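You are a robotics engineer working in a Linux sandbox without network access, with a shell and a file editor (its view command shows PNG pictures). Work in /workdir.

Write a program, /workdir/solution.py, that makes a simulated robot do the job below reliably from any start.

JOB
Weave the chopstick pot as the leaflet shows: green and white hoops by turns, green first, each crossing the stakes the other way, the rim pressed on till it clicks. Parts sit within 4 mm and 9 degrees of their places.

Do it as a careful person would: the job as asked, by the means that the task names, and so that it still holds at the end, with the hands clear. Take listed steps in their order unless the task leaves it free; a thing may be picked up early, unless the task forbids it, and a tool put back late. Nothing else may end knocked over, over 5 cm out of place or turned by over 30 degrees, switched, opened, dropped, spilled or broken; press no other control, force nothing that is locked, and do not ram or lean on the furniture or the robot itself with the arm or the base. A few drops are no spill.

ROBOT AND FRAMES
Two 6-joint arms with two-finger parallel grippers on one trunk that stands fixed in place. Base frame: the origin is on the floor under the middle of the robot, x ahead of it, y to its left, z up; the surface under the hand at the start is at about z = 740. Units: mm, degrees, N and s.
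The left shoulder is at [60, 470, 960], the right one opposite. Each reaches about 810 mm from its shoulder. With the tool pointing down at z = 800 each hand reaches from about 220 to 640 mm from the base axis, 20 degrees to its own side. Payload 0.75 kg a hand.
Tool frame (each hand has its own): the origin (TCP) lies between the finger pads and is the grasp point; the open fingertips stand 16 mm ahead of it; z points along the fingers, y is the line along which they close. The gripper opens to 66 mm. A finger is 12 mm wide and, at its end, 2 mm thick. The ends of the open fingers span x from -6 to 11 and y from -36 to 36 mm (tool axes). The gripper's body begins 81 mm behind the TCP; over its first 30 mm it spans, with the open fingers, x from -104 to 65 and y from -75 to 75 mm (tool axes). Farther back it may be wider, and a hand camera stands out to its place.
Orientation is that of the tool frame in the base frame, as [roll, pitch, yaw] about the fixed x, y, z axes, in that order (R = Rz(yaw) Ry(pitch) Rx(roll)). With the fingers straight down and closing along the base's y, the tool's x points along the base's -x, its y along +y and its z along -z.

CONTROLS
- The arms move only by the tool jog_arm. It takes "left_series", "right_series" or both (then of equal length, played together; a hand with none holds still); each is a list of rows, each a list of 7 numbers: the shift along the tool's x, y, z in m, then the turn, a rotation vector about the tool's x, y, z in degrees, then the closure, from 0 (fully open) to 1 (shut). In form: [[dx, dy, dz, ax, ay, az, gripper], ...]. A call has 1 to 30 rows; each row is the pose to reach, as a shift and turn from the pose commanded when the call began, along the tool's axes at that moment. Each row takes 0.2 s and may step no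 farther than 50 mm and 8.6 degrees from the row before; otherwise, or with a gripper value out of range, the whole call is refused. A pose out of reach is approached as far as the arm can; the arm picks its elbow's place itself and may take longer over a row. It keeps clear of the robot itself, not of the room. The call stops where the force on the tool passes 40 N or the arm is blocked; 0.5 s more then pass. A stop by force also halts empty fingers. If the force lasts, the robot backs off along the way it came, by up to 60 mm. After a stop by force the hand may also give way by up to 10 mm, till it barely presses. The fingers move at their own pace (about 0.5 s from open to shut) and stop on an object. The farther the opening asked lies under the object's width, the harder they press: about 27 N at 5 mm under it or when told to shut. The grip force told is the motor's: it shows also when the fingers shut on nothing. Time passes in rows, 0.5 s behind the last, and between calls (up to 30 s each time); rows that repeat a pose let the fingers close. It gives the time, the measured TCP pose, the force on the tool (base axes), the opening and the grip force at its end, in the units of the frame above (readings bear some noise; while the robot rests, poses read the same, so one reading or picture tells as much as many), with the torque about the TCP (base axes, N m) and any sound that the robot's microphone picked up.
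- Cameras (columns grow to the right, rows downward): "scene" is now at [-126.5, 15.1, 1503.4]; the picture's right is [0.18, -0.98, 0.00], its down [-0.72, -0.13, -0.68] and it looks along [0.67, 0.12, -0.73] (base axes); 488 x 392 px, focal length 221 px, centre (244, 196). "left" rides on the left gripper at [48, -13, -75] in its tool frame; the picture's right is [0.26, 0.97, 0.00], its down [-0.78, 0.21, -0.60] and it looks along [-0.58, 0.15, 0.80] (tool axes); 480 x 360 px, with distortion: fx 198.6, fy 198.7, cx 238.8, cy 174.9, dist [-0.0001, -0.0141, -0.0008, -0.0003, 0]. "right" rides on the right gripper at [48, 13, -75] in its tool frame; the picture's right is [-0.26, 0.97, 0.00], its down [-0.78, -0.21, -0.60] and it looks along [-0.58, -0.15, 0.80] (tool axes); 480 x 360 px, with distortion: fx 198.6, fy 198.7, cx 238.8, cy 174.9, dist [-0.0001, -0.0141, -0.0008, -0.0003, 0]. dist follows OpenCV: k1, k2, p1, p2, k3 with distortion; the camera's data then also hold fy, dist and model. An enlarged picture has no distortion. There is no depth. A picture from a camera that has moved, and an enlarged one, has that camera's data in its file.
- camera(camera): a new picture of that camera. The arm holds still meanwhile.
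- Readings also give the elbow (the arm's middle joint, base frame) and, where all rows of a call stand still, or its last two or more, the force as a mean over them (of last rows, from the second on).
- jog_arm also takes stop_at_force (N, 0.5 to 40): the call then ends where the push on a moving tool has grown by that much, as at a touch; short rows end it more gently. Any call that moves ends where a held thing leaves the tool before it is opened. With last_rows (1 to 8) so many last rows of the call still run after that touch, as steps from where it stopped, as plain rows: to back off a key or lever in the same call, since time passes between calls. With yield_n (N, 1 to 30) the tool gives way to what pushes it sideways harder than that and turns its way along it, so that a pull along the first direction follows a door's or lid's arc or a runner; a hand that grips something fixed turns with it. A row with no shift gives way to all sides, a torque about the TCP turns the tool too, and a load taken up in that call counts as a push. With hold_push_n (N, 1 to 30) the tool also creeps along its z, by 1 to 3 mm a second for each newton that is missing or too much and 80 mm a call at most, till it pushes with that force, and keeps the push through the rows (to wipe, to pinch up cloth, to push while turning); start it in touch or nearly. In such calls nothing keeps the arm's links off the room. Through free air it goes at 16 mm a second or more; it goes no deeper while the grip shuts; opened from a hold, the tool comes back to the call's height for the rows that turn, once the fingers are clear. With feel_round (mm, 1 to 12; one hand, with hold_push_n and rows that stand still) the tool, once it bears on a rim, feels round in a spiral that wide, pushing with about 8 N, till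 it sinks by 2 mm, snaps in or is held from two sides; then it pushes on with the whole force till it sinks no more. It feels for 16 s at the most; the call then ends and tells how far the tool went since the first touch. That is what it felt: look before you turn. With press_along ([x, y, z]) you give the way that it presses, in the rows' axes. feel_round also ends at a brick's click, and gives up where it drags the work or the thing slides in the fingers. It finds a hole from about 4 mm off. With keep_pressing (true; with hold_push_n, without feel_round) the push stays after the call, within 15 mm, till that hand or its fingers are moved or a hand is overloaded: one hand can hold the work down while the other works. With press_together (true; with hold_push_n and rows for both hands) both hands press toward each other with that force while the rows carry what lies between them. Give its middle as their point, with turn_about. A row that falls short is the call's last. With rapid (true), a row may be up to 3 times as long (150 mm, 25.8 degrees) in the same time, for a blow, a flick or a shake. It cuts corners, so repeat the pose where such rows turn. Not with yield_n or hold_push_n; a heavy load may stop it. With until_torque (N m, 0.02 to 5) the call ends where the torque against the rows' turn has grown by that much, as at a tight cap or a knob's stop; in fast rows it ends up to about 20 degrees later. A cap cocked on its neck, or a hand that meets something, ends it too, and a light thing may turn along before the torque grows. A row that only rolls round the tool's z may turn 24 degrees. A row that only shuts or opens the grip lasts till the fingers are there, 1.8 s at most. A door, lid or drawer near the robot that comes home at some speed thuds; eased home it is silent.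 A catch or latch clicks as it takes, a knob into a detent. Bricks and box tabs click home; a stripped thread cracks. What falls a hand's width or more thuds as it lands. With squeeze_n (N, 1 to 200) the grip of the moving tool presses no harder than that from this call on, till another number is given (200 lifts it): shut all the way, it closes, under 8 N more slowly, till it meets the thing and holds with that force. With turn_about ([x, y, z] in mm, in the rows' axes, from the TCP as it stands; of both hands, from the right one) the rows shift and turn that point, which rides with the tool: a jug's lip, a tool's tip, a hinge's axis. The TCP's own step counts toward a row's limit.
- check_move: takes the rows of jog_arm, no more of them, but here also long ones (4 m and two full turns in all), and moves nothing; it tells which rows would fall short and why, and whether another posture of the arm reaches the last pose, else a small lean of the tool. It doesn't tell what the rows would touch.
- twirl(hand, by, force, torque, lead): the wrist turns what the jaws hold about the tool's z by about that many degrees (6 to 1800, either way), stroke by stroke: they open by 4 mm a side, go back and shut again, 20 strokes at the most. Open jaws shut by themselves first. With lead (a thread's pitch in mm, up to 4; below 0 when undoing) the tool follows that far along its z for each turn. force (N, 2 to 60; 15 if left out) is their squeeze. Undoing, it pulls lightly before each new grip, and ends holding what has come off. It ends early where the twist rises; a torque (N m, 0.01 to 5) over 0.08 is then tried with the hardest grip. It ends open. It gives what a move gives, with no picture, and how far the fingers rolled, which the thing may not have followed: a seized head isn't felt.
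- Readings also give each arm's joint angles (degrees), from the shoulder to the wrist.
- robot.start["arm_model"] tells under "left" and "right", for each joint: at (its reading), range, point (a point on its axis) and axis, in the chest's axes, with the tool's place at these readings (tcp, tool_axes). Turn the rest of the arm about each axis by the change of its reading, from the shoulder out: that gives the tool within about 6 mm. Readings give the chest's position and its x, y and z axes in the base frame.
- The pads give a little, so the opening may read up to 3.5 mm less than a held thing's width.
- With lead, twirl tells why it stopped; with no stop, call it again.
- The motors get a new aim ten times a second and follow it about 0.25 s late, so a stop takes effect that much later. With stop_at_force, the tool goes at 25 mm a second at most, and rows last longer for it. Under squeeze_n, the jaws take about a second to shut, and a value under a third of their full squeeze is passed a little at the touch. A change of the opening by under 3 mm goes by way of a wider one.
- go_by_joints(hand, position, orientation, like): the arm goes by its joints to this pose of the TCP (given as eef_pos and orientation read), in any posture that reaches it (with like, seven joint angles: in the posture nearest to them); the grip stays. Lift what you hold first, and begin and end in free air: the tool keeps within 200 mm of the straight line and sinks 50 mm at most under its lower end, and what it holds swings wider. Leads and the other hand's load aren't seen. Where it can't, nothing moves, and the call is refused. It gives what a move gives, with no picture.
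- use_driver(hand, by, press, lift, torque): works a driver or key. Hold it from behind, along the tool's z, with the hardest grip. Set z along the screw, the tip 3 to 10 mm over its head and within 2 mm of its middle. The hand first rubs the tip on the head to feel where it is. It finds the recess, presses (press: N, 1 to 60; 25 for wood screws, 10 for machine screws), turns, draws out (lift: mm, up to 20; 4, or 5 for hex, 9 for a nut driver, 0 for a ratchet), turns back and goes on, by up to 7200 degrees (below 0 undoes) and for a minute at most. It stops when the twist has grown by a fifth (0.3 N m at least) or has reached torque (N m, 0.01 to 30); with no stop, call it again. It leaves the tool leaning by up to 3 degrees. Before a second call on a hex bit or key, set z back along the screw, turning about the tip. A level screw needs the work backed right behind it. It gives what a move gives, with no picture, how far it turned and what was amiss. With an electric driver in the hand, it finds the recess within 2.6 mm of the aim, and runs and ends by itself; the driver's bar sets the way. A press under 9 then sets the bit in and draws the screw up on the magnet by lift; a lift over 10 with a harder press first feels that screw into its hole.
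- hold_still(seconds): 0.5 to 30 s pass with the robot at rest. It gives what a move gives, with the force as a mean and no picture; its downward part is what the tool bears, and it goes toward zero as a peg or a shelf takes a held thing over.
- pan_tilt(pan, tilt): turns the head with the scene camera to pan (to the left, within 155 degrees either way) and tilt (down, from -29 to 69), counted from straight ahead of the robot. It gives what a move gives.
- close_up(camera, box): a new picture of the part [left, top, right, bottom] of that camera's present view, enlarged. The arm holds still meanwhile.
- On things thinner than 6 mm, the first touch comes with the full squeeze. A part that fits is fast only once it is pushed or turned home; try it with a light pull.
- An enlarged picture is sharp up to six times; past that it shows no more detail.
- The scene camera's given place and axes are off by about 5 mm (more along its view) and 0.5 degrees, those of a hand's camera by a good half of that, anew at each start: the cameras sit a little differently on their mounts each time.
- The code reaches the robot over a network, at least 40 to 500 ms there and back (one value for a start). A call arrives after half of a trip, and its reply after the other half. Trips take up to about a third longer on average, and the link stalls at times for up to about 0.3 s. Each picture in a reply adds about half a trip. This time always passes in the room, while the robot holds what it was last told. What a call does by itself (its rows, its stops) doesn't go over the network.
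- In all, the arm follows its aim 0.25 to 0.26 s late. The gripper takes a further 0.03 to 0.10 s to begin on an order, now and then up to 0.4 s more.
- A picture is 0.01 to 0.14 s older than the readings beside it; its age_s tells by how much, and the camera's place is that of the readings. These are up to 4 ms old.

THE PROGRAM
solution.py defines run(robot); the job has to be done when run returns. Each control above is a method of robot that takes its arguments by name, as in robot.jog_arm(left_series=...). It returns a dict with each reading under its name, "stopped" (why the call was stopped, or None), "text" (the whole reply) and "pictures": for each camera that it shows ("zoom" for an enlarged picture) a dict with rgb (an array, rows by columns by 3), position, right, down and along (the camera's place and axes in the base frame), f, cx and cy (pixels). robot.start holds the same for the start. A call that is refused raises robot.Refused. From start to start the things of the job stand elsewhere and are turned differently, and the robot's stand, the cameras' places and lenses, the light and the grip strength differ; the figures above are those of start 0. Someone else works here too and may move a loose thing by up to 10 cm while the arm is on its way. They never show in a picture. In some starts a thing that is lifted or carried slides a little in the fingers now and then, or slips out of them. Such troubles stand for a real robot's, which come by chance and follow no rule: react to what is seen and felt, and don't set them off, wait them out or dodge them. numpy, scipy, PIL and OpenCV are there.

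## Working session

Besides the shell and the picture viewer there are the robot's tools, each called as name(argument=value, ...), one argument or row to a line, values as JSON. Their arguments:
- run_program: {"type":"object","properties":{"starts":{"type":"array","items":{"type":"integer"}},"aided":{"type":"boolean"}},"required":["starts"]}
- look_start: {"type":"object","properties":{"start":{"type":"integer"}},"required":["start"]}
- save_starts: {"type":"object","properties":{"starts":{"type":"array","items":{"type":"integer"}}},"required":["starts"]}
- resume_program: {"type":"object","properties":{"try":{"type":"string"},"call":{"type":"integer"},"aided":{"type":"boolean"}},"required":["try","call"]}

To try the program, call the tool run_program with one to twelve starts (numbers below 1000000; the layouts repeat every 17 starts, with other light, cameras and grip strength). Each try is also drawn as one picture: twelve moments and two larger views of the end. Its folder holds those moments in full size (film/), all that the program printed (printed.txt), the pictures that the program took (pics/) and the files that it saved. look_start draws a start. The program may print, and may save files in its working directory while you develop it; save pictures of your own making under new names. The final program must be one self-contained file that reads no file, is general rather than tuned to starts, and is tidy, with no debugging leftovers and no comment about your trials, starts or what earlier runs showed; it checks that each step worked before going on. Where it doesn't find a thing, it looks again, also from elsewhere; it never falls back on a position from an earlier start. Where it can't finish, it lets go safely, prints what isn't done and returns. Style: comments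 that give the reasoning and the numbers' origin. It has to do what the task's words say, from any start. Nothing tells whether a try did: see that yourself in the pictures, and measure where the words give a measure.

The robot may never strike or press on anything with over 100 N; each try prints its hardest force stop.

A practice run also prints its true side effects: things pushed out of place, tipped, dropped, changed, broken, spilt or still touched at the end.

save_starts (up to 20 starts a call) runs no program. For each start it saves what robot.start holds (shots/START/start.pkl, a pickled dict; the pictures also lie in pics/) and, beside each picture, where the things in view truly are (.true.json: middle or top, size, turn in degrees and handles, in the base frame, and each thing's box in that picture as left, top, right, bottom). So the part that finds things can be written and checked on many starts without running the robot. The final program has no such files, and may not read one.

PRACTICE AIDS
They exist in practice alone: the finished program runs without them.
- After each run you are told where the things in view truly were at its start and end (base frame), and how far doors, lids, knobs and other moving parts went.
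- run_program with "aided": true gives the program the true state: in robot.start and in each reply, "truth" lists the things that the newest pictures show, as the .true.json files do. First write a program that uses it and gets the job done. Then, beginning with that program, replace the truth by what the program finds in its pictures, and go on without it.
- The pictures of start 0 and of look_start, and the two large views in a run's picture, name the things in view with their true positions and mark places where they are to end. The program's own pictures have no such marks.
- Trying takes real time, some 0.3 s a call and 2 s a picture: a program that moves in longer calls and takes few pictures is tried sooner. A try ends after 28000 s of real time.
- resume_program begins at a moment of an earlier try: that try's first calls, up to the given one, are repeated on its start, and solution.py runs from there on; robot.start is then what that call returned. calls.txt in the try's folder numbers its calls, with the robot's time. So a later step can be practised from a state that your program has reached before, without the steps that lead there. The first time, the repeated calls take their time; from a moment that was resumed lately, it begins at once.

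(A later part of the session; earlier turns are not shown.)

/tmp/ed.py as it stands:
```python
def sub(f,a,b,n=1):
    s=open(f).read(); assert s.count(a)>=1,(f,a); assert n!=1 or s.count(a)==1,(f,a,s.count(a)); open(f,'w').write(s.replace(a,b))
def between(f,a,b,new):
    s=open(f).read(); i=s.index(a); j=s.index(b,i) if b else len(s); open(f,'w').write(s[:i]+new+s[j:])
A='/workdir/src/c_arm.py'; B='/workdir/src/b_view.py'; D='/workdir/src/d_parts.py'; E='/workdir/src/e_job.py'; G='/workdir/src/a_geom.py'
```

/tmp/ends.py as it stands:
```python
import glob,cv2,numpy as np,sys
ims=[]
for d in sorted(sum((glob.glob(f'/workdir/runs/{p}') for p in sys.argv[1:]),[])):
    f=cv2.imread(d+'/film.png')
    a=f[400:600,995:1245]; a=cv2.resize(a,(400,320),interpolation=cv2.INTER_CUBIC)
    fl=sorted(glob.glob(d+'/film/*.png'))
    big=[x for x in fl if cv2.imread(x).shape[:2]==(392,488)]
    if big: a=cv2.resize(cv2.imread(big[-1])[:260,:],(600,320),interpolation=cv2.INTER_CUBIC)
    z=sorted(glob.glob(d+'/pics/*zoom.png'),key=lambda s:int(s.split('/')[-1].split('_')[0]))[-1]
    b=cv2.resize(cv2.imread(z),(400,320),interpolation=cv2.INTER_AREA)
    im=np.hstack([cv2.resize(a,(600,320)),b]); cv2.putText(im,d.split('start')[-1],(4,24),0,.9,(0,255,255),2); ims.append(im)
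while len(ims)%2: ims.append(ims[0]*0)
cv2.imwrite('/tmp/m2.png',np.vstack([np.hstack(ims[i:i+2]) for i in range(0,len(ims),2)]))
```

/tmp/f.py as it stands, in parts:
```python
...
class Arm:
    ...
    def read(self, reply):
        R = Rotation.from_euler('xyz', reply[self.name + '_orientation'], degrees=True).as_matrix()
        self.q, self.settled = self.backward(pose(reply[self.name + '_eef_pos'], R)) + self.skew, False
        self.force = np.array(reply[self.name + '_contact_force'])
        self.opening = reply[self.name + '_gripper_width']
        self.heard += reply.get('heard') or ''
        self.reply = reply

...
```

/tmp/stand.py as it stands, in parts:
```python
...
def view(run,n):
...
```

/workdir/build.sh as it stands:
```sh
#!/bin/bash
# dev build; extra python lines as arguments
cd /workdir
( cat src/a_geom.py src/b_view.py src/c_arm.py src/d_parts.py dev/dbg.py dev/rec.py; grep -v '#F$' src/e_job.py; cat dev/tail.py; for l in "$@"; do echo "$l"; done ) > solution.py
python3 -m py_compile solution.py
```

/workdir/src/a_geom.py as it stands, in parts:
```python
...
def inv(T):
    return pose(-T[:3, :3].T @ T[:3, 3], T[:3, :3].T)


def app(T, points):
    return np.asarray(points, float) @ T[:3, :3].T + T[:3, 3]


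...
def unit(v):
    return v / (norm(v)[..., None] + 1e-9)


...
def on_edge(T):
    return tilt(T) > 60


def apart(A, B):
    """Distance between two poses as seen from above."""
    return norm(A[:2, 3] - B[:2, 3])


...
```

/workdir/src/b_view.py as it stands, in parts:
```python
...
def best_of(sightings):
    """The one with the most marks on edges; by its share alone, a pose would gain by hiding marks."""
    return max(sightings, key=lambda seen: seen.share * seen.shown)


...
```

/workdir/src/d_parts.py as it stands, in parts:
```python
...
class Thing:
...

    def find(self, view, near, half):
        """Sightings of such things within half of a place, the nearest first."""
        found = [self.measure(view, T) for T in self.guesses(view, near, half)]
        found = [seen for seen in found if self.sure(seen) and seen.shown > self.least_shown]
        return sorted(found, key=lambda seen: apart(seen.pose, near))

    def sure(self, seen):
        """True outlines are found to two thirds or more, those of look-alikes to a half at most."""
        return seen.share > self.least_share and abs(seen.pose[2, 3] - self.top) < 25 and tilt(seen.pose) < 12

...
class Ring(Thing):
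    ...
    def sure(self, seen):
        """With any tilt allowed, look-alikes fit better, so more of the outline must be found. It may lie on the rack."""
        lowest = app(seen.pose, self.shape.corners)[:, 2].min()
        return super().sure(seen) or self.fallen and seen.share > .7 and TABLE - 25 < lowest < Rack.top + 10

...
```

```bash
cd /workdir; cat src/head.txt src/a_geom.py src/b_view.py
```

```text
"""Weaves the chopstick pot: eight stakes into the foot, green and white hoops by turns, then the rim.

The arms' readings are off by several millimetres and degrees, and a slot takes a stake from only
1.1 mm off. So every part is measured by laying its outline onto an enlarged picture of a hand
camera, and each such sighting also corrects the arm's readings. The work goes in steps that
check their own result; a step that fails raises a Trouble, and the next ones put it right.
"""
import copy
import itertools
from collections import namedtuple

import cv2
import numpy as np
from scipy.spatial.transform import Rotation


class Trouble(Exception):
    """A check failed: the step has to be tried anew."""


class Slip(Trouble):
    """The fingers no longer hold what they took."""


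class Lost(Trouble):
    """A thing isn't where it was. If none is named, the whole table has to be looked over again."""

    def __init__(self, message, thing=None):
        super().__init__(message)
        self.thing = thing


# ---------------------------------------------------------------- geometry
# Units are mm and degrees. A pose is a 4 x 4 matrix.

def rot(v):
    return cv2.Rodrigues(np.radians(np.array(v, float)))[0]


def rotvec(R):
    return Rotation.from_matrix(R).as_rotvec(degrees=True)


def pose(p=(0, 0, 0), R=np.eye(3)):
    T = np.eye(4)
    T[:3, :3], T[:3, 3] = R, p
    return T


def spin(angle):
    return pose(R=rot([0, 0, angle]))


def inv(T):
    return pose(-T[:3, :3].T @ T[:3, 3], T[:3, :3].T)


def app(T, points):
    return np.asarray(points, float) @ T[:3, :3].T + T[:3, 3]


def bump(T, x):
    """T shifted by x[:3] and turned by x[3:] along its own axes."""
    return T @ pose(x[:3], rot(x[3:6]))


def six(T):
    return np.r_[T[:3, 3], rotvec(T[:3, :3])]


def raised(T, dz):
    return pose([0, 0, dz]) @ T


def norm(v):
    return np.linalg.norm(v, axis=-1)


def unit(v):
    return v / (norm(v)[..., None] + 1e-9)


def heading(v):
    return np.degrees(np.arctan2(v[1], v[0]))


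def way(angle):
    return rot([0, 0, angle])[:, 0]


def wrap(angle, period=360):
    return (angle + period / 2) % period - period / 2


def level(xy, z, yaw=0):
    return pose([xy[0], xy[1], z]) @ spin(yaw)


def down(yaw, lean=0):
    """Fingers down with the tool's x toward yaw, then leant toward its x."""
    return rot([0, 0, yaw]) @ np.diag([1., -1, -1]) @ rot([0, lean, 0])


def upright(T):
    return level(T[:2, 3], T[2, 3], heading(T[:3, 0]))


def tilt(T):
    return np.degrees(np.arccos(np.clip(T[2, 2], -1, 1)))


def on_edge(T):
    return tilt(T) > 60


def apart(A, B):
    """Distance between two poses as seen from above."""
    return norm(A[:2, 3] - B[:2, 3])


def off_line(points, a, b):
    """Distance of points from the segment between a and b."""
    t = np.clip((points - a) @ (b - a) / ((b - a) @ (b - a) + 1e-9), 0, 1)
    return norm(points - a - t[..., None] * (b - a))


def nudges(*ranges):
    """All small poses from (half range, step) for each of x, y, z and the turns about them."""
    ranges = [r or (0, 1) for r in ranges + (None,) * (6 - len(ranges))]
    steps = [np.arange(-(half // step), half // step + 1) * step for half, step in ranges]
    return np.array([bump(np.eye(4), x) for x in itertools.product(*steps)])


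def slope_of(function, x):
    value = function(x)
    return value, np.stack([(function(x + d) - value) / .001 for d in .001 * np.eye(len(x))], 1)


# ---------------------------------------------------------------- shapes

class Shape:
    """A solid lofted through rings of corners, each anticlockwise from above.

    The rings run up its outside; a hollow solid goes on down its inside.
    """

    def __init__(self, rings, hollow=False, spacing=3.):
        self.rings, self.corners = len(rings), np.vstack(rings)
        index = np.arange(len(self.corners)).reshape(len(rings), -1)
        pairs = list(zip(index, np.roll(index, -1, 0)))
        faces = [[a[i - 1], a[i], b[i], b[i - 1]]
                 for a, b in (pairs if hollow else pairs[:-1]) for i in range(len(a))]
        self.faces = np.array(faces if hollow else faces + [index[0][::-1], index[-1]])
        quads = self.corners[self.faces]
        self.middles = quads.mean(1)
        self.normals = np.cross(quads[:, 2] - quads[:, 0], quads[:, 3] - quads[:, 1])
        owner = {(f[i - 1], f[i]): k for k, f in enumerate(self.faces) for i in range(4)}
        marks, sides = [], []
        for (i, j), k in owner.items():
            a, b = self.corners[i], self.corners[j]
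            marks.append(line(a, b, max(1, round(norm(b - a) / spacing))))
            sides += [(k, owner[j, i])] * len(marks[-1])
        self.marks, self.sides = np.vstack(marks), np.array(sides)

    def outline(self, T, view):
        """Marks along the silhouette, running so that the solid is on their left."""
        facing = ((app(inv(T), view.place) - self.middles) * self.normals).sum(1) > 0
        return self.marks[facing[self.sides[:, 0]] & ~facing[self.sides[:, 1]]]


def line(a, b, count):
    """Marks (place and direction) spread along an edge."""
    a, b = np.array(a, float), np.array(b, float)
    t = (np.arange(count)[:, None] + .5) / count
    return np.c_[a + (b - a) * t, np.tile(unit(b - a), (count, 1))]


def loop(corners, spacing):
    return np.vstack([line(a, b, max(1, round(norm(b - a) / spacing)))
                      for a, b in zip(np.roll(corners, 1, 0), corners)])


def moved(T, marks):
    return np.c_[app(T, marks[:, :3]), marks[:, 3:] @ T[:3, :3].T]


def circle(radius, z, count=48):
    return np.array([radius * way(a) + [0, 0, z] for a in np.arange(count) * 360 / count])


def box(x, y, z):
    return np.array([[x, -y, z], [x, y, z], [-x, y, z], [-x, -y, z]], float)


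def hoop_ring(offset, z, outer=41.5, inner=34.5, long=8.5, short=7.5):
    """A hoop's 16 corners: flats outside and inside the stakes by turns, joined by slants."""
    flats = [(outer, long, 0), (inner, short, 45)]
    mid = np.array([rot([0, 0, 90 * k + turn]) @ [r, side * half, z]
                    for k in range(4) for r, half, turn in flats for side in (-1, 1)])
    out = np.cross(unit(mid - np.roll(mid, 1, 0)), [0, 0, 1])
    mitre = out + np.roll(out, -1, 0)
    return mid + offset * mitre / (mitre * out).sum(1)[:, None]


# ---------------------------------------------------------------- pictures

class View:
    """A picture without distortion, and the pose of its camera."""

    def __init__(self, picture):
        self.rgb = picture['rgb']
        self.f, self.centre = picture['f'], np.array([picture['cx'], picture['cy']]) - .5
        u, _, v = np.linalg.svd(np.c_[picture['right'], picture['down'], picture['along']])
        self.pose = pose(picture['position'], u @ v)
        # In logarithms, light and colour cast only add a constant; 12 tames the dark grain.
        log = np.log(cv2.GaussianBlur(self.rgb.astype(np.float32), (0, 0), .8) + 12)
        # A fourth channel is zero on all kinds of wood, and grows toward green.
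        self.log = np.dstack([log, np.maximum(log[..., 1] - log[..., 0] + .2, 0)])
        self.hidden = np.zeros(self.rgb.shape[:2], np.uint8)

    @property
    def place(self):
        return self.pose[:3, 3]

    def pixel(self, points):
        c = (np.asarray(points, float) - self.place) @ self.pose[:3, :3]
        return self.centre + self.f * c[..., :2] / np.maximum(c[..., 2:], 1)

    def at(self, image, uv):
        grid = np.clip(uv, -9, 9999).astype(np.float32).reshape(len(uv), -1, 2)
        values = cv2.remap(image, grid, None, cv2.INTER_LINEAR, borderMode=cv2.BORDER_REPLICATE)
        return values.reshape(uv.shape[:-1] + image.shape[2:])

    def shows(self, uv):
        inside = (uv > 2).all(-1) & (uv < np.array(self.hidden.shape[::-1]) - 3).all(-1)
        return inside & (self.at(self.hidden, uv) == 0)

    def across(self, marks):
        """The marks' pixels and the directions to their left."""
        uv = self.pixel(marks[:, :3])
        along = unit(self.pixel(marks[:, :3] + .1 * marks[:, 3:]) - uv)
        return uv, np.c_[along[:, 1], -along[:, 0]]

    def edges(self, marks, reach, tone):
        """For each mark the best edge within reach pixels: its pixel, normal and weight.

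        Only edges count at which the tone (weights of the log channels) rises to the left.
        """
        uv, normal = self.across(marks)
        steps = np.arange(-reach - 1, reach + 1.01, .5)
        probes = uv[:, None] + normal[:, None] * steps[:, None]
        profile = sum(self.at(self.log, probes + normal[:, None, ::-1] * [side, -side])
                      for side in (-1.5, 0, 1.5)) / 3
        slope = (profile[:, 2:] - profile[:, :-2]) @ tone
        before, here, after = slope[:, :-2], slope[:, 1:-1], slope[:, 2:]
        steps = steps[2:-2]
        # A slope of .02 a pixel is the grain's, one of .1 is a clear edge.
        clear = np.minimum(here / .1, 1) * ((here >= after) & (here > before) & (here > .02))
        best = np.arange(len(uv)), (clear * np.exp(-1.4 * (steps / reach) ** 2)).argmax(1)
        bend = np.minimum(before[best] - 2 * here[best] + after[best], -1e-6)
        offset = steps[best[1]] + np.clip(.25 * (before[best] - after[best]) / bend, -.5, .5)
        return uv + normal * offset[:, None], normal, clear[best] * self.shows(uv)

    def contrast(self, marks, poses, tone, width):
        """For each pose, how much the tone rises across the marks, over width mm a side."""
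        image = self.log @ np.float32(tone)
        middle = moved(poses[len(poses) // 2], marks)
        normal = self.across(middle)[1] * np.maximum(width * self.f / norm(middle[:, :3] - self.place), 1.5)[:, None]
        uv = self.pixel(np.einsum('kij,nj->kni', poses[:, :3, :3], marks[:, :3]) + poses[:, None, :3, 3])
        rise = self.at(image, uv + normal) - self.at(image, uv - normal)
        return (np.clip(rise, -.4, .4) * self.shows(uv)).sum(1)

    def hull(self, points):
        return cv2.convexHull(np.clip(self.pixel(points), -9999, 9999).astype(np.int32))

    def behind(self, solids):
        """The same picture, with what lies behind the hulls of these point sets left out."""
        view = copy.copy(self)
        view.hidden = self.hidden.copy()
        for points in solids:
            hull = self.hull(points)
            cv2.fillConvexPoly(view.hidden, hull, 1)
            cv2.polylines(view.hidden, [hull], True, 1, 7)
        return view

    def patches(self, thing, height):
        """Middles of the patches that have a thing's tone, taken to be at that height, and their areas."""
        tone = self.log @ np.float32(thing.tone)
        mask = (tone > np.median(tone[self.hidden == 0]) + thing.rise / 2) & (self.hidden == 0)
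        _, _, sizes, pixels = cv2.connectedComponentsWithStats(cv2.dilate(np.uint8(mask), None))
        sights = np.c_[(pixels[1:] - self.centre) / self.f, np.ones(len(pixels) - 1)] @ self.pose[:3, :3].T
        depths = (height - self.place[2]) / sights[:, 2]
        return zip(self.place + sights * depths[:, None], sizes[1:, cv2.CC_STAT_AREA] * (depths / self.f) ** 2)

    def search(self, thing, middle, half, cell=2.5):
        """Rough (score, pose) of such things on the table within half of middle, best first.

        The picture is laid flat at the thing's height. Each of its spokes asks that the tone
        stands out at a first point against the others, and that those are bare table.
        """
        pad, count = int(abs(thing.spokes).max() / cell) + 1, int(half / cell)
        steps = np.arange(-count - pad, count + pad + .9, .5) * cell
        uv = self.pixel(np.stack(np.broadcast_arrays(
            middle[0] + steps[:, None], middle[1] + steps, thing.top), -1))
        flat, seen = self.at(self.log, uv), self.shows(uv)[::2, ::2]
        tone = flat @ np.float32(thing.hue)
        size = 2 * round(2 * thing.slack / cell) + 1
        on = cv2.dilate(tone, cv2.getStructuringElement(cv2.MORPH_ELLIPSE, (size, size)))[::2, ::2]
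        # The table's sheen lifts its log green by up to .3; the leaflet's paper lies .7 above.
        bright = flat[..., 1] > np.percentile(self.log[self.hidden == 0, 1], 30) + .5
        off = (tone + bright)[::2, ::2]
        scores = []
        for yaw in thing.headings:
            total = 0
            for spoke in np.rint(thing.spokes @ rot([0, 0, yaw])[:2, :2].T / cell).astype(int) + pad:
                first, *others = [np.s_[i:i + 2 * count + 1, j:j + 2 * count + 1] for i, j in spoke]
                rise = (on[first] - np.max([off[part] for part in others], 0)) / thing.rise
                total += np.tanh(4 * rise - 1.3) * (seen[first] & seen[others[0]])
            scores.append(cv2.blur(np.float32(total) / len(thing.spokes), (3, 3)))
        score, turn = np.max(scores, 0), np.argmax(scores, 0)
        found = []
        while score.max() > .3:
            i, j = np.unravel_index(score.argmax(), score.shape)
            xy = middle[:2] + (np.array([i, j]) - count) * cell
            found.append((score[i, j], level(xy, thing.top, thing.headings[turn[i, j]])))
            cv2.circle(score, (int(j), int(i)), int(60 / cell), 0, -1)
        return found


# A model is a list of (view, marks_of, tone); marks_of(pose, view) gives marks in its frame.
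Sighting = namedtuple('Sighting', 'pose share shown doubt')


def scan(model, starts, shifts, width):
    """Of all starts, each with all shifts, the pose whose outline has the most contrast."""
    tried = []
    for T in starts:
        values = sum(view.contrast(marks_of(T, view), T @ shifts, tone, width) for view, marks_of, tone in model)
        tried.append((values.max(), T @ shifts[values.argmax()]))
    return max(tried, key=lambda pair: pair[0])[1]


def best_of(sightings):
    """The one with the most marks on edges; by its share alone, a pose would gain by hiding marks."""
    return max(sightings, key=lambda seen: seen.share * seen.shown)


def fit(model, start, spread, reaches=(6, 5, 4, 3, 2, 2, 1.5)):
    """Lays a model onto the edges in pictures, the search narrowing through reaches (pixels).

    spread tells how far it may shift and turn from start along its own axes. Gives the pose,
    the share of the marks in view that lie on an edge, the share in view, and the pose's covariance.
    """
    x = np.zeros(6)
    prior = np.diag(1 / np.array(spread, float) ** 2)
    for reach in reaches:
        T = bump(start, x)
        views, marks = [part[0] for part in model], [marks_of(T, view) for view, marks_of, _ in model]
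        found = [view.edges(moved(T, m), reach, tone) for (view, _, tone), m in zip(model, marks)]
        clear = np.concatenate([weight for _, _, weight in found])

        def gaps(x):
            T = bump(start, x)
            return np.concatenate([((view.pixel(app(T, m[:, :3])) - uv) * normal).sum(1)
                                   for view, m, (uv, normal, _) in zip(views, marks, found)])

        gap, slopes = slope_of(gaps, x)
        step = np.zeros(6)
        for _ in range(4):
            weight = clear / (1 + ((gap + slopes @ step) / (.25 * reach)) ** 2)
            known = slopes.T @ (slopes * weight[:, None])
            step = -np.linalg.solve(known + prior, slopes.T @ (weight * gap) + prior @ x)
        x = x + step
    hits = ((clear > 0) & (abs(gap + slopes @ step) < 1.2)).sum()
    shown = sum(view.shows(view.pixel(app(T, m[:, :3]))).sum() for view, m in zip(views, marks))
    # Neighbouring marks err alike, so they count half; the .001 keeps a ring's turn finite.
    return Sighting(bump(start, x), hits / max(shown, 30), shown / len(gap),
                    np.linalg.inv(known / 2 + .001 * np.eye(6)))
```

```bash
cd /workdir; cat > /tmp/e.py <<'EOF'
exec(open('/tmp/ed.py').read())
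between(D,'''    def find(self, view, near, half):
        """Within 14''','''    def sure(self, seen):
        """With any tilt''','''    def stands(self, seen, view):
        """Within 10 degrees of edge on, any strap passes for a standing ring; beyond, it fits to three quarters at most."""
        aslant = abs(unit(app(inv(seen.pose), view.place))[2]) > np.sin(np.radians(10))
        return aslant and seen.share > .78 and seen.shown > .65

    def find(self, view, near, half):
        """Of the sightings of one ring at several tilts, the best counts."""
        found = [seen for seen in super().find(view, near, half)
                 if on_edge(near) or not on_edge(seen.pose) or self.stands(seen, view)]
        return [seen for seen in found if seen is best_of(other for other in found if apart(other.pose, seen.pose) < 20)]

''')
EOF
python3 /tmp/e.py; ./build.sh "$(cat dev/drops.py)"; python3 /tmp/ends.py '038_*'
```

```text
(no output)
```

View /tmp/m2.png

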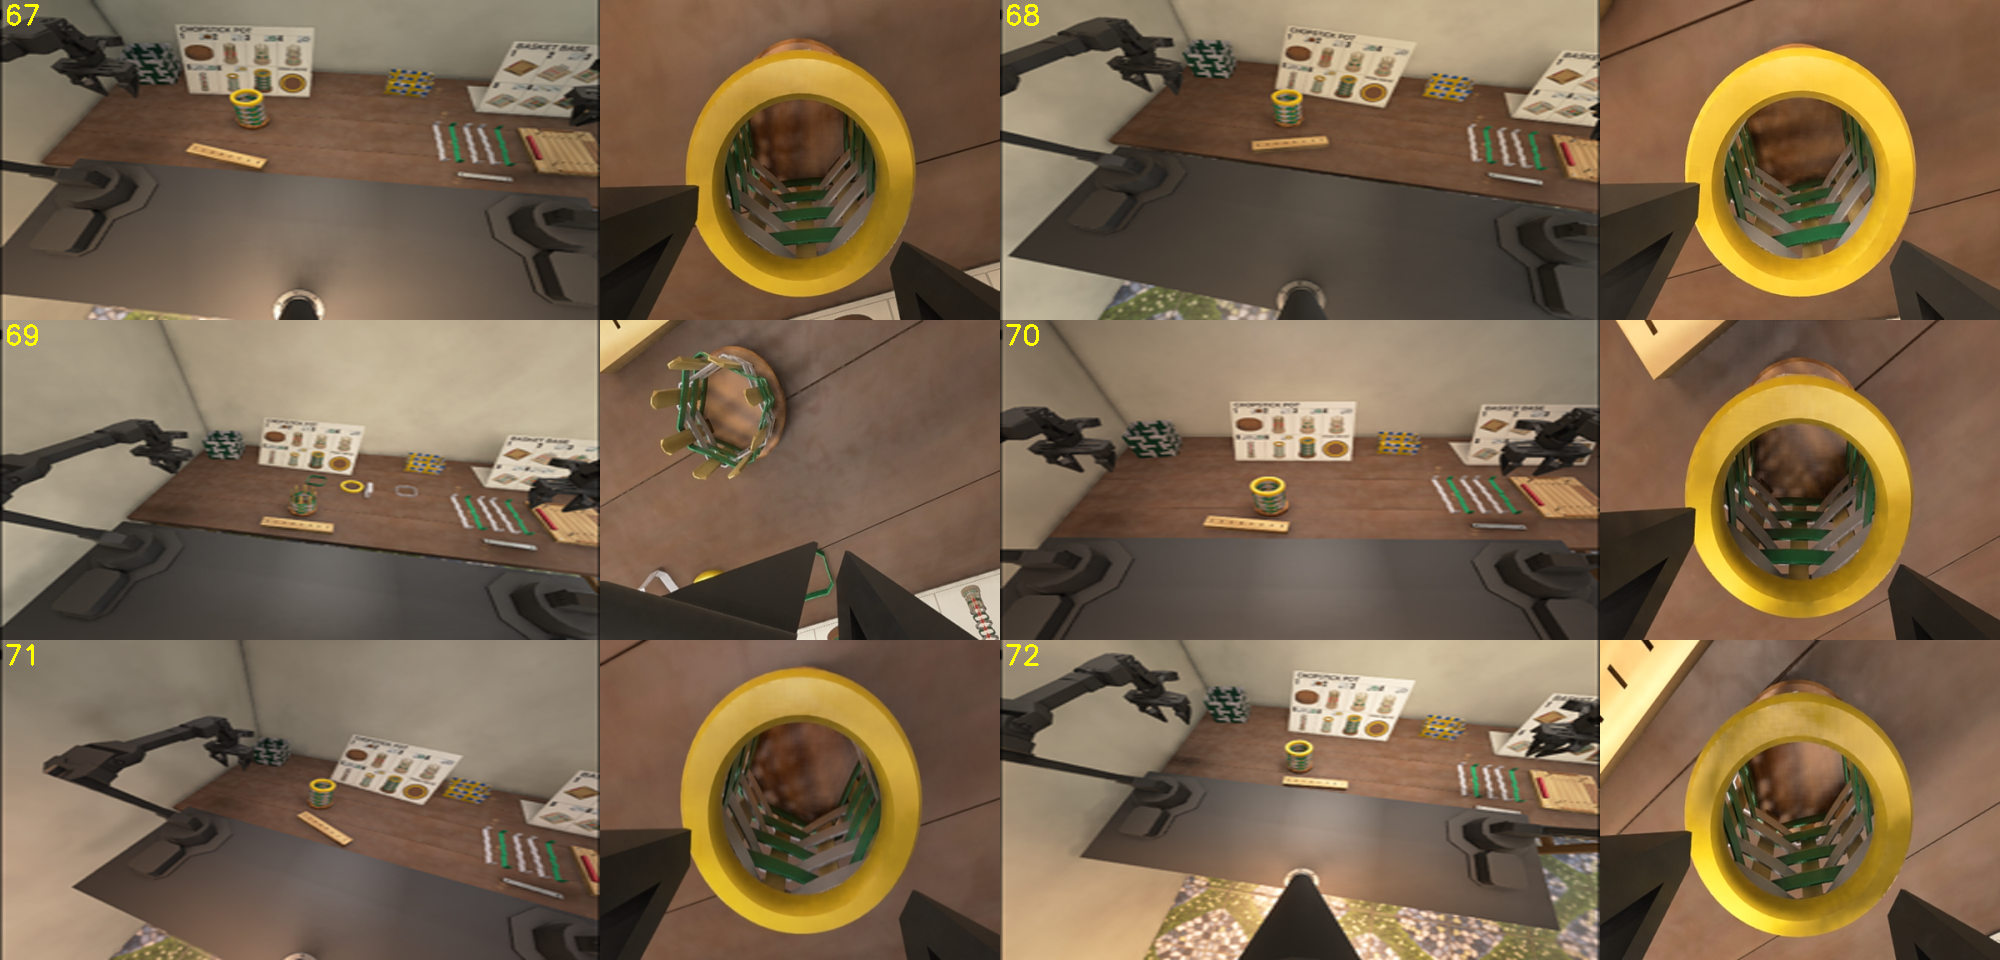

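run_program(
  starts=[2,3,4,16,32,37],
)

```text
start 2: the program ran to its end; ended at 554 s after 240 calls; force stops 0; side effects: none; picture: runs/040_start2/film.png
truly, at the start (base frame, mm): wooden pot foot middle [452.0, 68.0, 753.0], turned -174.0 degrees; bamboo stake middle [277.0, 233.0, 821.0], turned -96.0 degrees; bamboo stake middle [274.0, 208.0, 821.0], turned -96.0 degrees; bamboo stake middle [271.0, 177.0, 821.0], turned -96.0 degrees; bamboo stake middle [268.0, 153.0, 821.0], turned -96.0 degrees; bamboo stake middle [265.0, 121.0, 821.0], turned -96.0 degrees; bamboo stake middle [262.0, 97.0, 821.0], turned -96.0 degrees; bamboo stake middle [259.0, 69.0, 821.0], turned -96.0 degrees; bamboo stake middle [256.0, 38.0, 821.0], turned -96.0 degrees; strap hoop middle [411.0, 208.0, 747.0], turned 19.0 degrees; strap hoop middle [301.0, -96.0, 747.0], turned -88.0 degrees; strap hoop middle [332.0, 422.0, 747.0], turned -93.0 degrees; strap hoop middle [292.0, -298.0, 747.0], turned -54.0 degrees; strap hoop middle [573.0, 310.0, 747.0], turned -60.0 degrees; strap hoop middle [446.0, -160.0, 747.0], turned 5.0 degrees; strap hoop middle [439.0, 424.0, 747.0], turned -93.0 degrees
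truly, at the end (base frame, mm): wooden pot foot middle [452.0, 68.0, 753.0], turned -174.0 degrees; bamboo stake middle [277.0, 233.0, 821.0], turned -96.0 degrees; bamboo stake middle [274.0, 208.0, 821.0], turned -96.0 degrees; bamboo stake middle [271.0, 177.0, 821.0], turned -96.0 degrees; bamboo stake middle [268.0, 153.0, 821.0], turned -96.0 degrees; bamboo stake middle [265.0, 121.0, 821.0], turned -96.0 degrees; bamboo stake middle [262.0, 97.0, 821.0], turned -96.0 degrees; bamboo stake middle [259.0, 69.0, 821.0], turned -96.0 degrees; bamboo stake middle [256.0, 38.0, 821.0], turned -96.0 degrees; strap hoop middle [439.0, 112.0, 767.0], turned 98.0 degrees; strap hoop middle [300.0, -92.0, 747.0], turned -89.0 degrees; strap hoop middle [475.0, 191.0, 747.0], turned -142.0 degrees; strap hoop middle [292.0, -298.0, 747.0], turned -54.0 degrees; strap hoop middle [381.0, 351.0, 747.0], turned -65.0 degrees; strap hoop middle [445.0, 276.0, 747.0], turned 72.0 degrees; strap hoop middle [516.0, 503.0, 747.0], turned -142.0 degrees
43 stand [array([ 390., -245.])]
    topple
77 lean [('green hoop', array([450., 190.]))]
    lift askew
113 drop [('green hoop', array([405., 415.]))]
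    lift askew
145 stand [array([ 360., -200.])]
    lift askew
    lift askew
    the white hoop is not where it was
194 lean [None]
203 drop [('green hoop', array([450., 115.]))]
218 lean [('green hoop', array([375., 355.]))]

start 3: the program ran to its end; ended at 560 s after 206 calls; force stops 0; side effects: none; picture: runs/040_start3/film.png
truly, at the start (base frame, mm): wooden pot foot middle [465.0, 210.0, 753.0], turned 4.0 degrees; bamboo stake middle [331.0, 222.0, 821.0], turned -115.0 degrees; bamboo stake middle [321.0, 200.0, 821.0], turned -115.0 degrees; bamboo stake middle [307.0, 172.0, 821.0], turned -115.0 degrees; bamboo stake middle [297.0, 149.0, 821.0], turned -115.0 degrees; bamboo stake middle [284.0, 121.0, 821.0], turned -115.0 degrees; bamboo stake middle [273.0, 99.0, 821.0], turned -115.0 degrees; bamboo stake middle [262.0, 73.0, 821.0], turned -115.0 degrees; bamboo stake middle [248.0, 45.0, 821.0], turned -115.0 degrees; strap hoop middle [260.0, 345.0, 747.0], turned -77.0 degrees; strap hoop middle [293.0, -44.0, 747.0], turned -84.0 degrees; strap hoop middle [310.0, 471.0, 747.0], turned 74.0 degrees; strap hoop middle [274.0, -171.0, 747.0], turned -36.0 degrees; strap hoop middle [450.0, 367.0, 747.0], turned 12.0 degrees; strap hoop middle [412.0, -49.0, 747.0], turned 170.0 degrees; strap hoop middle [575.0, 571.0, 747.0], turned -77.0 degrees
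truly, at the end (base frame, mm): wooden pot foot middle [465.0, 210.0, 753.0], turned 4.0 degrees; bamboo stake middle [331.0, 222.0, 821.0], turned -115.0 degrees; bamboo stake middle [321.0, 200.0, 821.0], turned -115.0 degrees; bamboo stake middle [307.0, 172.0, 821.0], turned -115.0 degrees; bamboo stake middle [297.0, 149.0, 821.0], turned -115.0 degrees; bamboo stake middle [284.0, 121.0, 821.0], turned -115.0 degrees; bamboo stake middle [273.0, 99.0, 821.0], turned -115.0 degrees; bamboo stake middle [262.0, 73.0, 821.0], turned -115.0 degrees; bamboo stake middle [248.0, 45.0, 821.0], turned -115.0 degrees; strap hoop middle [260.0, 345.0, 747.0], turned -77.0 degrees; strap hoop middle [554.0, -136.0, 747.0], turned -1.0 degrees; strap hoop middle [310.0, 471.0, 747.0], turned 74.0 degrees; strap hoop middle [261.0, -61.0, 747.0], turned 140.0 degrees; strap hoop middle [371.0, 363.0, 747.0], turned 31.0 degrees; strap hoop middle [411.0, -49.0, 747.0], turned 170.0 degrees; strap hoop middle [575.0, 571.0, 747.0], turned -77.0 degrees
43 stand [array([ 390., -185.])]
    topple
79 lean [('green hoop', array([345., 430.]))]
    lift askew
113 drop [('white hoop', array([ 495., -155.]))]
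129 stand [array([ 405., -140.])]
    topple
161 lean [None]
161 drop [('white hoop', array([435., -65.]))]
    lift askew
    lift askew
202 lean [None]

start 4: the program ran to its end; ended at 530 s after 219 calls; force stops 0; side effects: none; picture: runs/040_start4/film.png
truly, at the start (base frame, mm): wooden pot foot middle [371.0, 114.0, 753.0], turned -22.0 degrees; bamboo stake middle [250.0, 137.0, 821.0], turned -86.0 degrees; bamboo stake middle [251.0, 113.0, 821.0], turned -86.0 degrees; bamboo stake middle [253.0, 81.0, 821.0], turned -86.0 degrees; bamboo stake middle [255.0, 57.0, 821.0], turned -86.0 degrees; bamboo stake middle [257.0, 26.0, 821.0], turned -86.0 degrees; bamboo stake middle [259.0, 1.0, 821.0], turned -86.0 degrees; bamboo stake middle [261.0, -27.0, 821.0], turned -86.0 degrees; bamboo stake middle [263.0, -58.0, 821.0], turned -86.0 degrees; strap hoop middle [280.0, 245.0, 747.0], turned -101.0 degrees; strap hoop middle [241.0, -162.0, 747.0], turned -74.0 degrees; strap hoop middle [266.0, 413.0, 747.0], turned 43.0 degrees; strap hoop middle [237.0, -309.0, 747.0], turned -54.0 degrees; strap hoop middle [497.0, 257.0, 747.0], turned 98.0 degrees; strap hoop middle [353.0, -41.0, 747.0], turned 171.0 degrees; strap hoop middle [523.0, 373.0, 747.0], turned 92.0 degrees
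truly, at the end (base frame, mm): wooden pot foot middle [371.0, 114.0, 753.0], turned -22.0 degrees; bamboo stake middle [250.0, 137.0, 821.0], turned -86.0 degrees; bamboo stake middle [251.0, 113.0, 821.0], turned -86.0 degrees; bamboo stake middle [253.0, 81.0, 821.0], turned -86.0 degrees; bamboo stake middle [255.0, 57.0, 821.0], turned -86.0 degrees; bamboo stake middle [257.0, 26.0, 821.0], turned -86.0 degrees; bamboo stake middle [259.0, 1.0, 821.0], turned -86.0 degrees; bamboo stake middle [261.0, -27.0, 821.0], turned -86.0 degrees; bamboo stake middle [263.0, -58.0, 821.0], turned -86.0 degrees; strap hoop middle [280.0, 244.0, 747.0], turned -101.0 degrees; strap hoop middle [361.0, -316.0, 747.0], turned -31.0 degrees; strap hoop middle [420.0, 380.0, 756.0], turned 26.0 degrees; strap hoop middle [237.0, -309.0, 747.0], turned -54.0 degrees; strap hoop middle [364.0, 349.0, 747.0], turned 109.0 degrees; strap hoop middle [504.0, -202.0, 747.0], turned 1.0 degrees; strap hoop middle [523.0, 373.0, 747.0], turned 92.0 degrees
56 stand [array([ 360., -230.])]
83 lean [('green hoop', array([345., 265.]))]
    lift askew
    the white hoop is not where it was
116 drop [None]
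124 stand [array([ 345., -275.])]
    topple
160 lean [('white hoop', array([ 375., -230.]))]
180 drop [('white hoop', array([ 495., -155.]))]
195 lean [('green hoop', array([420., 385.]))]

start 16: the program ran to its end; ended at 635 s after 241 calls; force stops 0; side effects: none; picture: runs/040_start16/film.png
truly, at the start (base frame, mm): wooden pot foot middle [489.0, 231.0, 753.0], turned -8.0 degrees; bamboo stake middle [296.0, 353.0, 821.0], turned -104.0 degrees; bamboo stake middle [290.0, 329.0, 821.0], turned -104.0 degrees; bamboo stake middle [282.0, 299.0, 821.0], turned -104.0 degrees; bamboo stake middle [276.0, 275.0, 821.0], turned -104.0 degrees; bamboo stake middle [269.0, 244.0, 821.0], turned -104.0 degrees; bamboo stake middle [263.0, 221.0, 821.0], turned -104.0 degrees; bamboo stake middle [257.0, 193.0, 821.0], turned -104.0 degrees; bamboo stake middle [249.0, 163.0, 821.0], turned -104.0 degrees; strap hoop middle [401.0, 348.0, 747.0], turned -179.0 degrees; strap hoop middle [290.0, 11.0, 747.0], turned -96.0 degrees; strap hoop middle [302.0, 482.0, 747.0], turned -39.0 degrees; strap hoop middle [345.0, -153.0, 747.0], turned -27.0 degrees; strap hoop middle [554.0, 391.0, 747.0], turned 177.0 degrees; strap hoop middle [462.0, 86.0, 747.0], turned -9.0 degrees; strap hoop middle [428.0, 545.0, 747.0], turned 175.0 degrees
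truly, at the end (base frame, mm): wooden pot foot middle [489.0, 231.0, 753.0], turned -8.0 degrees; bamboo stake middle [296.0, 353.0, 821.0], turned -104.0 degrees; bamboo stake middle [290.0, 329.0, 821.0], turned -104.0 degrees; bamboo stake middle [282.0, 299.0, 821.0], turned -104.0 degrees; bamboo stake middle [276.0, 275.0, 821.0], turned -104.0 degrees; bamboo stake middle [269.0, 244.0, 821.0], turned -104.0 degrees; bamboo stake middle [263.0, 221.0, 821.0], turned -104.0 degrees; bamboo stake middle [257.0, 193.0, 821.0], turned -104.0 degrees; bamboo stake middle [250.0, 167.0, 821.0], turned -104.0 degrees; strap hoop middle [401.0, 348.0, 747.0], turned -179.0 degrees; strap hoop middle [220.0, 129.0, 763.0], turned -101.0 degrees; strap hoop middle [302.0, 482.0, 747.0], turned -39.0 degrees; strap hoop middle [345.0, -153.0, 747.0], turned -27.0 degrees; strap hoop middle [339.0, 124.0, 747.0], turned 89.0 degrees; strap hoop middle [462.0, 86.0, 747.0], turned -9.0 degrees; strap hoop middle [422.0, 467.0, 747.0], turned -48.0 degrees
43 stand [array([ 465., -215.])]
    topple
75 lean [('green hoop', array([525., 355.]))]
    lift askew
110 drop [('white hoop', array([405., -65.]))]
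126 stand [array([300., -20.])]
    the white hoop is nowhere near its old place
    lift askew
    lift askew
    lift askew
    the white hoop is not where it was
    lift askew
    the white hoop is not where it was
    lift askew
    the white hoop is not where it was
    lift askew
    the white hoop is not where it was
    lift askew
    the white hoop is not where it was
GAVE UP

start 32: the program ran to its end; ended at 836 s after 364 calls; force stops 0; side effects: none; picture: runs/040_start32/film.png
truly, at the start (base frame, mm): wooden pot foot middle [409.0, 137.0, 753.0], turned 170.0 degrees; bamboo stake middle [221.0, 259.0, 821.0], turned -90.0 degrees; bamboo stake middle [222.0, 235.0, 821.0], turned -90.0 degrees; bamboo stake middle [222.0, 203.0, 821.0], turned -90.0 degrees; bamboo stake middle [222.0, 179.0, 821.0], turned -90.0 degrees; bamboo stake middle [222.0, 147.0, 821.0], turned -90.0 degrees; bamboo stake middle [222.0, 123.0, 821.0], turned -90.0 degrees; bamboo stake middle [222.0, 95.0, 821.0], turned -90.0 degrees; bamboo stake middle [222.0, 63.0, 821.0], turned -90.0 degrees; strap hoop middle [221.0, 336.0, 747.0], turned -89.0 degrees; strap hoop middle [235.0, -32.0, 747.0], turned 42.0 degrees; strap hoop middle [231.0, 455.0, 747.0], turned 47.0 degrees; strap hoop middle [295.0, -306.0, 747.0], turned -21.0 degrees; strap hoop middle [362.0, 338.0, 747.0], turned 66.0 degrees; strap hoop middle [368.0, -85.0, 747.0], turned -17.0 degrees; strap hoop middle [364.0, 508.0, 747.0], turned 14.0 degrees
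truly, at the end (base frame, mm): wooden pot foot middle [409.0, 137.0, 753.0], turned 170.0 degrees; bamboo stake middle [221.0, 259.0, 821.0], turned -90.0 degrees; bamboo stake middle [222.0, 235.0, 821.0], turned -90.0 degrees; bamboo stake middle [222.0, 203.0, 821.0], turned -90.0 degrees; bamboo stake middle [222.0, 179.0, 821.0], turned -90.0 degrees; bamboo stake middle [222.0, 147.0, 821.0], turned -90.0 degrees; bamboo stake middle [222.0, 123.0, 821.0], turned -90.0 degrees; bamboo stake middle [222.0, 95.0, 821.0], turned -90.0 degrees; bamboo stake middle [222.0, 63.0, 821.0], turned -90.0 degrees; strap hoop middle [345.0, 8.0, 747.0], turned -21.0 degrees; strap hoop middle [235.0, -32.0, 747.0], turned 42.0 degrees; strap hoop middle [513.0, 140.0, 747.0], turned -13.0 degrees; strap hoop middle [316.0, -139.0, 747.0], turned -126.0 degrees; strap hoop middle [375.0, 390.0, 747.0], turned 74.0 degrees; strap hoop middle [316.0, 240.0, 747.0], turned 124.0 degrees; strap hoop middle [374.0, 523.0, 747.0], turned 120.0 degrees
47 stand [array([ 360., -230.])]
    topple
81 lean [('white hoop', array([ 435., -200.]))]
    lift askew
115 drop [('white hoop', array([420., -95.]))]
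    the white hoop is nowhere near its old place
    lift askew
    lift askew
    lift askew
    lift askew
    lift askew
233 stand [array([ 450., -245.])]
    lift askew
271 lean [('green hoop', array([ 360., -185.]))]
    lift askew
303 drop [('green hoop', array([435., 220.]))]
    topple
328 lean [('green hoop', array([360., 325.]))]
    lift askew

start 37: the program ran to its end; ended at 512 s after 220 calls; force stops 0; side effects: none; picture: runs/040_start37/film.png
truly, at the start (base frame, mm): wooden pot foot middle [465.0, 210.0, 753.0], turned 4.0 degrees; bamboo stake middle [331.0, 222.0, 821.0], turned -115.0 degrees; bamboo stake middle [321.0, 200.0, 821.0], turned -115.0 degrees; bamboo stake middle [308.0, 172.0, 821.0], turned -115.0 degrees; bamboo stake middle [297.0, 149.0, 821.0], turned -115.0 degrees; bamboo stake middle [284.0, 121.0, 821.0], turned -115.0 degrees; bamboo stake middle [273.0, 99.0, 821.0], turned -115.0 degrees; bamboo stake middle [262.0, 73.0, 821.0], turned -115.0 degrees; bamboo stake middle [248.0, 45.0, 821.0], turned -115.0 degrees; strap hoop middle [261.0, 345.0, 747.0], turned -77.0 degrees; strap hoop middle [293.0, -44.0, 747.0], turned -84.0 degrees; strap hoop middle [310.0, 471.0, 747.0], turned 74.0 degrees; strap hoop middle [274.0, -171.0, 747.0], turned -36.0 degrees; strap hoop middle [450.0, 366.0, 747.0], turned 12.0 degrees; strap hoop middle [412.0, -49.0, 747.0], turned 170.0 degrees; strap hoop middle [575.0, 571.0, 747.0], turned -77.0 degrees
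truly, at the end (base frame, mm): wooden pot foot middle [465.0, 210.0, 753.0], turned 4.0 degrees; bamboo stake middle [331.0, 222.0, 821.0], turned -115.0 degrees; bamboo stake middle [321.0, 200.0, 821.0], turned -115.0 degrees; bamboo stake middle [308.0, 172.0, 821.0], turned -115.0 degrees; bamboo stake middle [297.0, 149.0, 821.0], turned -115.0 degrees; bamboo stake middle [284.0, 121.0, 821.0], turned -115.0 degrees; bamboo stake middle [273.0, 99.0, 821.0], turned -115.0 degrees; bamboo stake middle [262.0, 73.0, 821.0], turned -115.0 degrees; bamboo stake middle [248.0, 45.0, 821.0], turned -115.0 degrees; strap hoop middle [394.0, 520.0, 747.0], turned -41.0 degrees; strap hoop middle [250.0, -76.0, 747.0], turned 104.0 degrees; strap hoop middle [382.0, 398.0, 747.0], turned 28.0 degrees; strap hoop middle [379.0, 23.0, 757.0], turned -142.0 degrees; strap hoop middle [527.0, 468.0, 747.0], turned -156.0 degrees; strap hoop middle [413.0, -50.0, 747.0], turned 170.0 degrees; strap hoop middle [575.0, 571.0, 747.0], turned -77.0 degrees
43 stand [array([ 330., -170.])]
    topple
79 lean [None]
79 drop [('green hoop', array([465., 370.]))]
95 stand [array([330., -95.])]
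120 lean [('green hoop', array([465., 445.]))]
    lift askew
152 drop [('white hoop', array([ 420., -170.]))]
    lift askew
184 lean [('green hoop', array([420., 430.]))]
    lift askew
```

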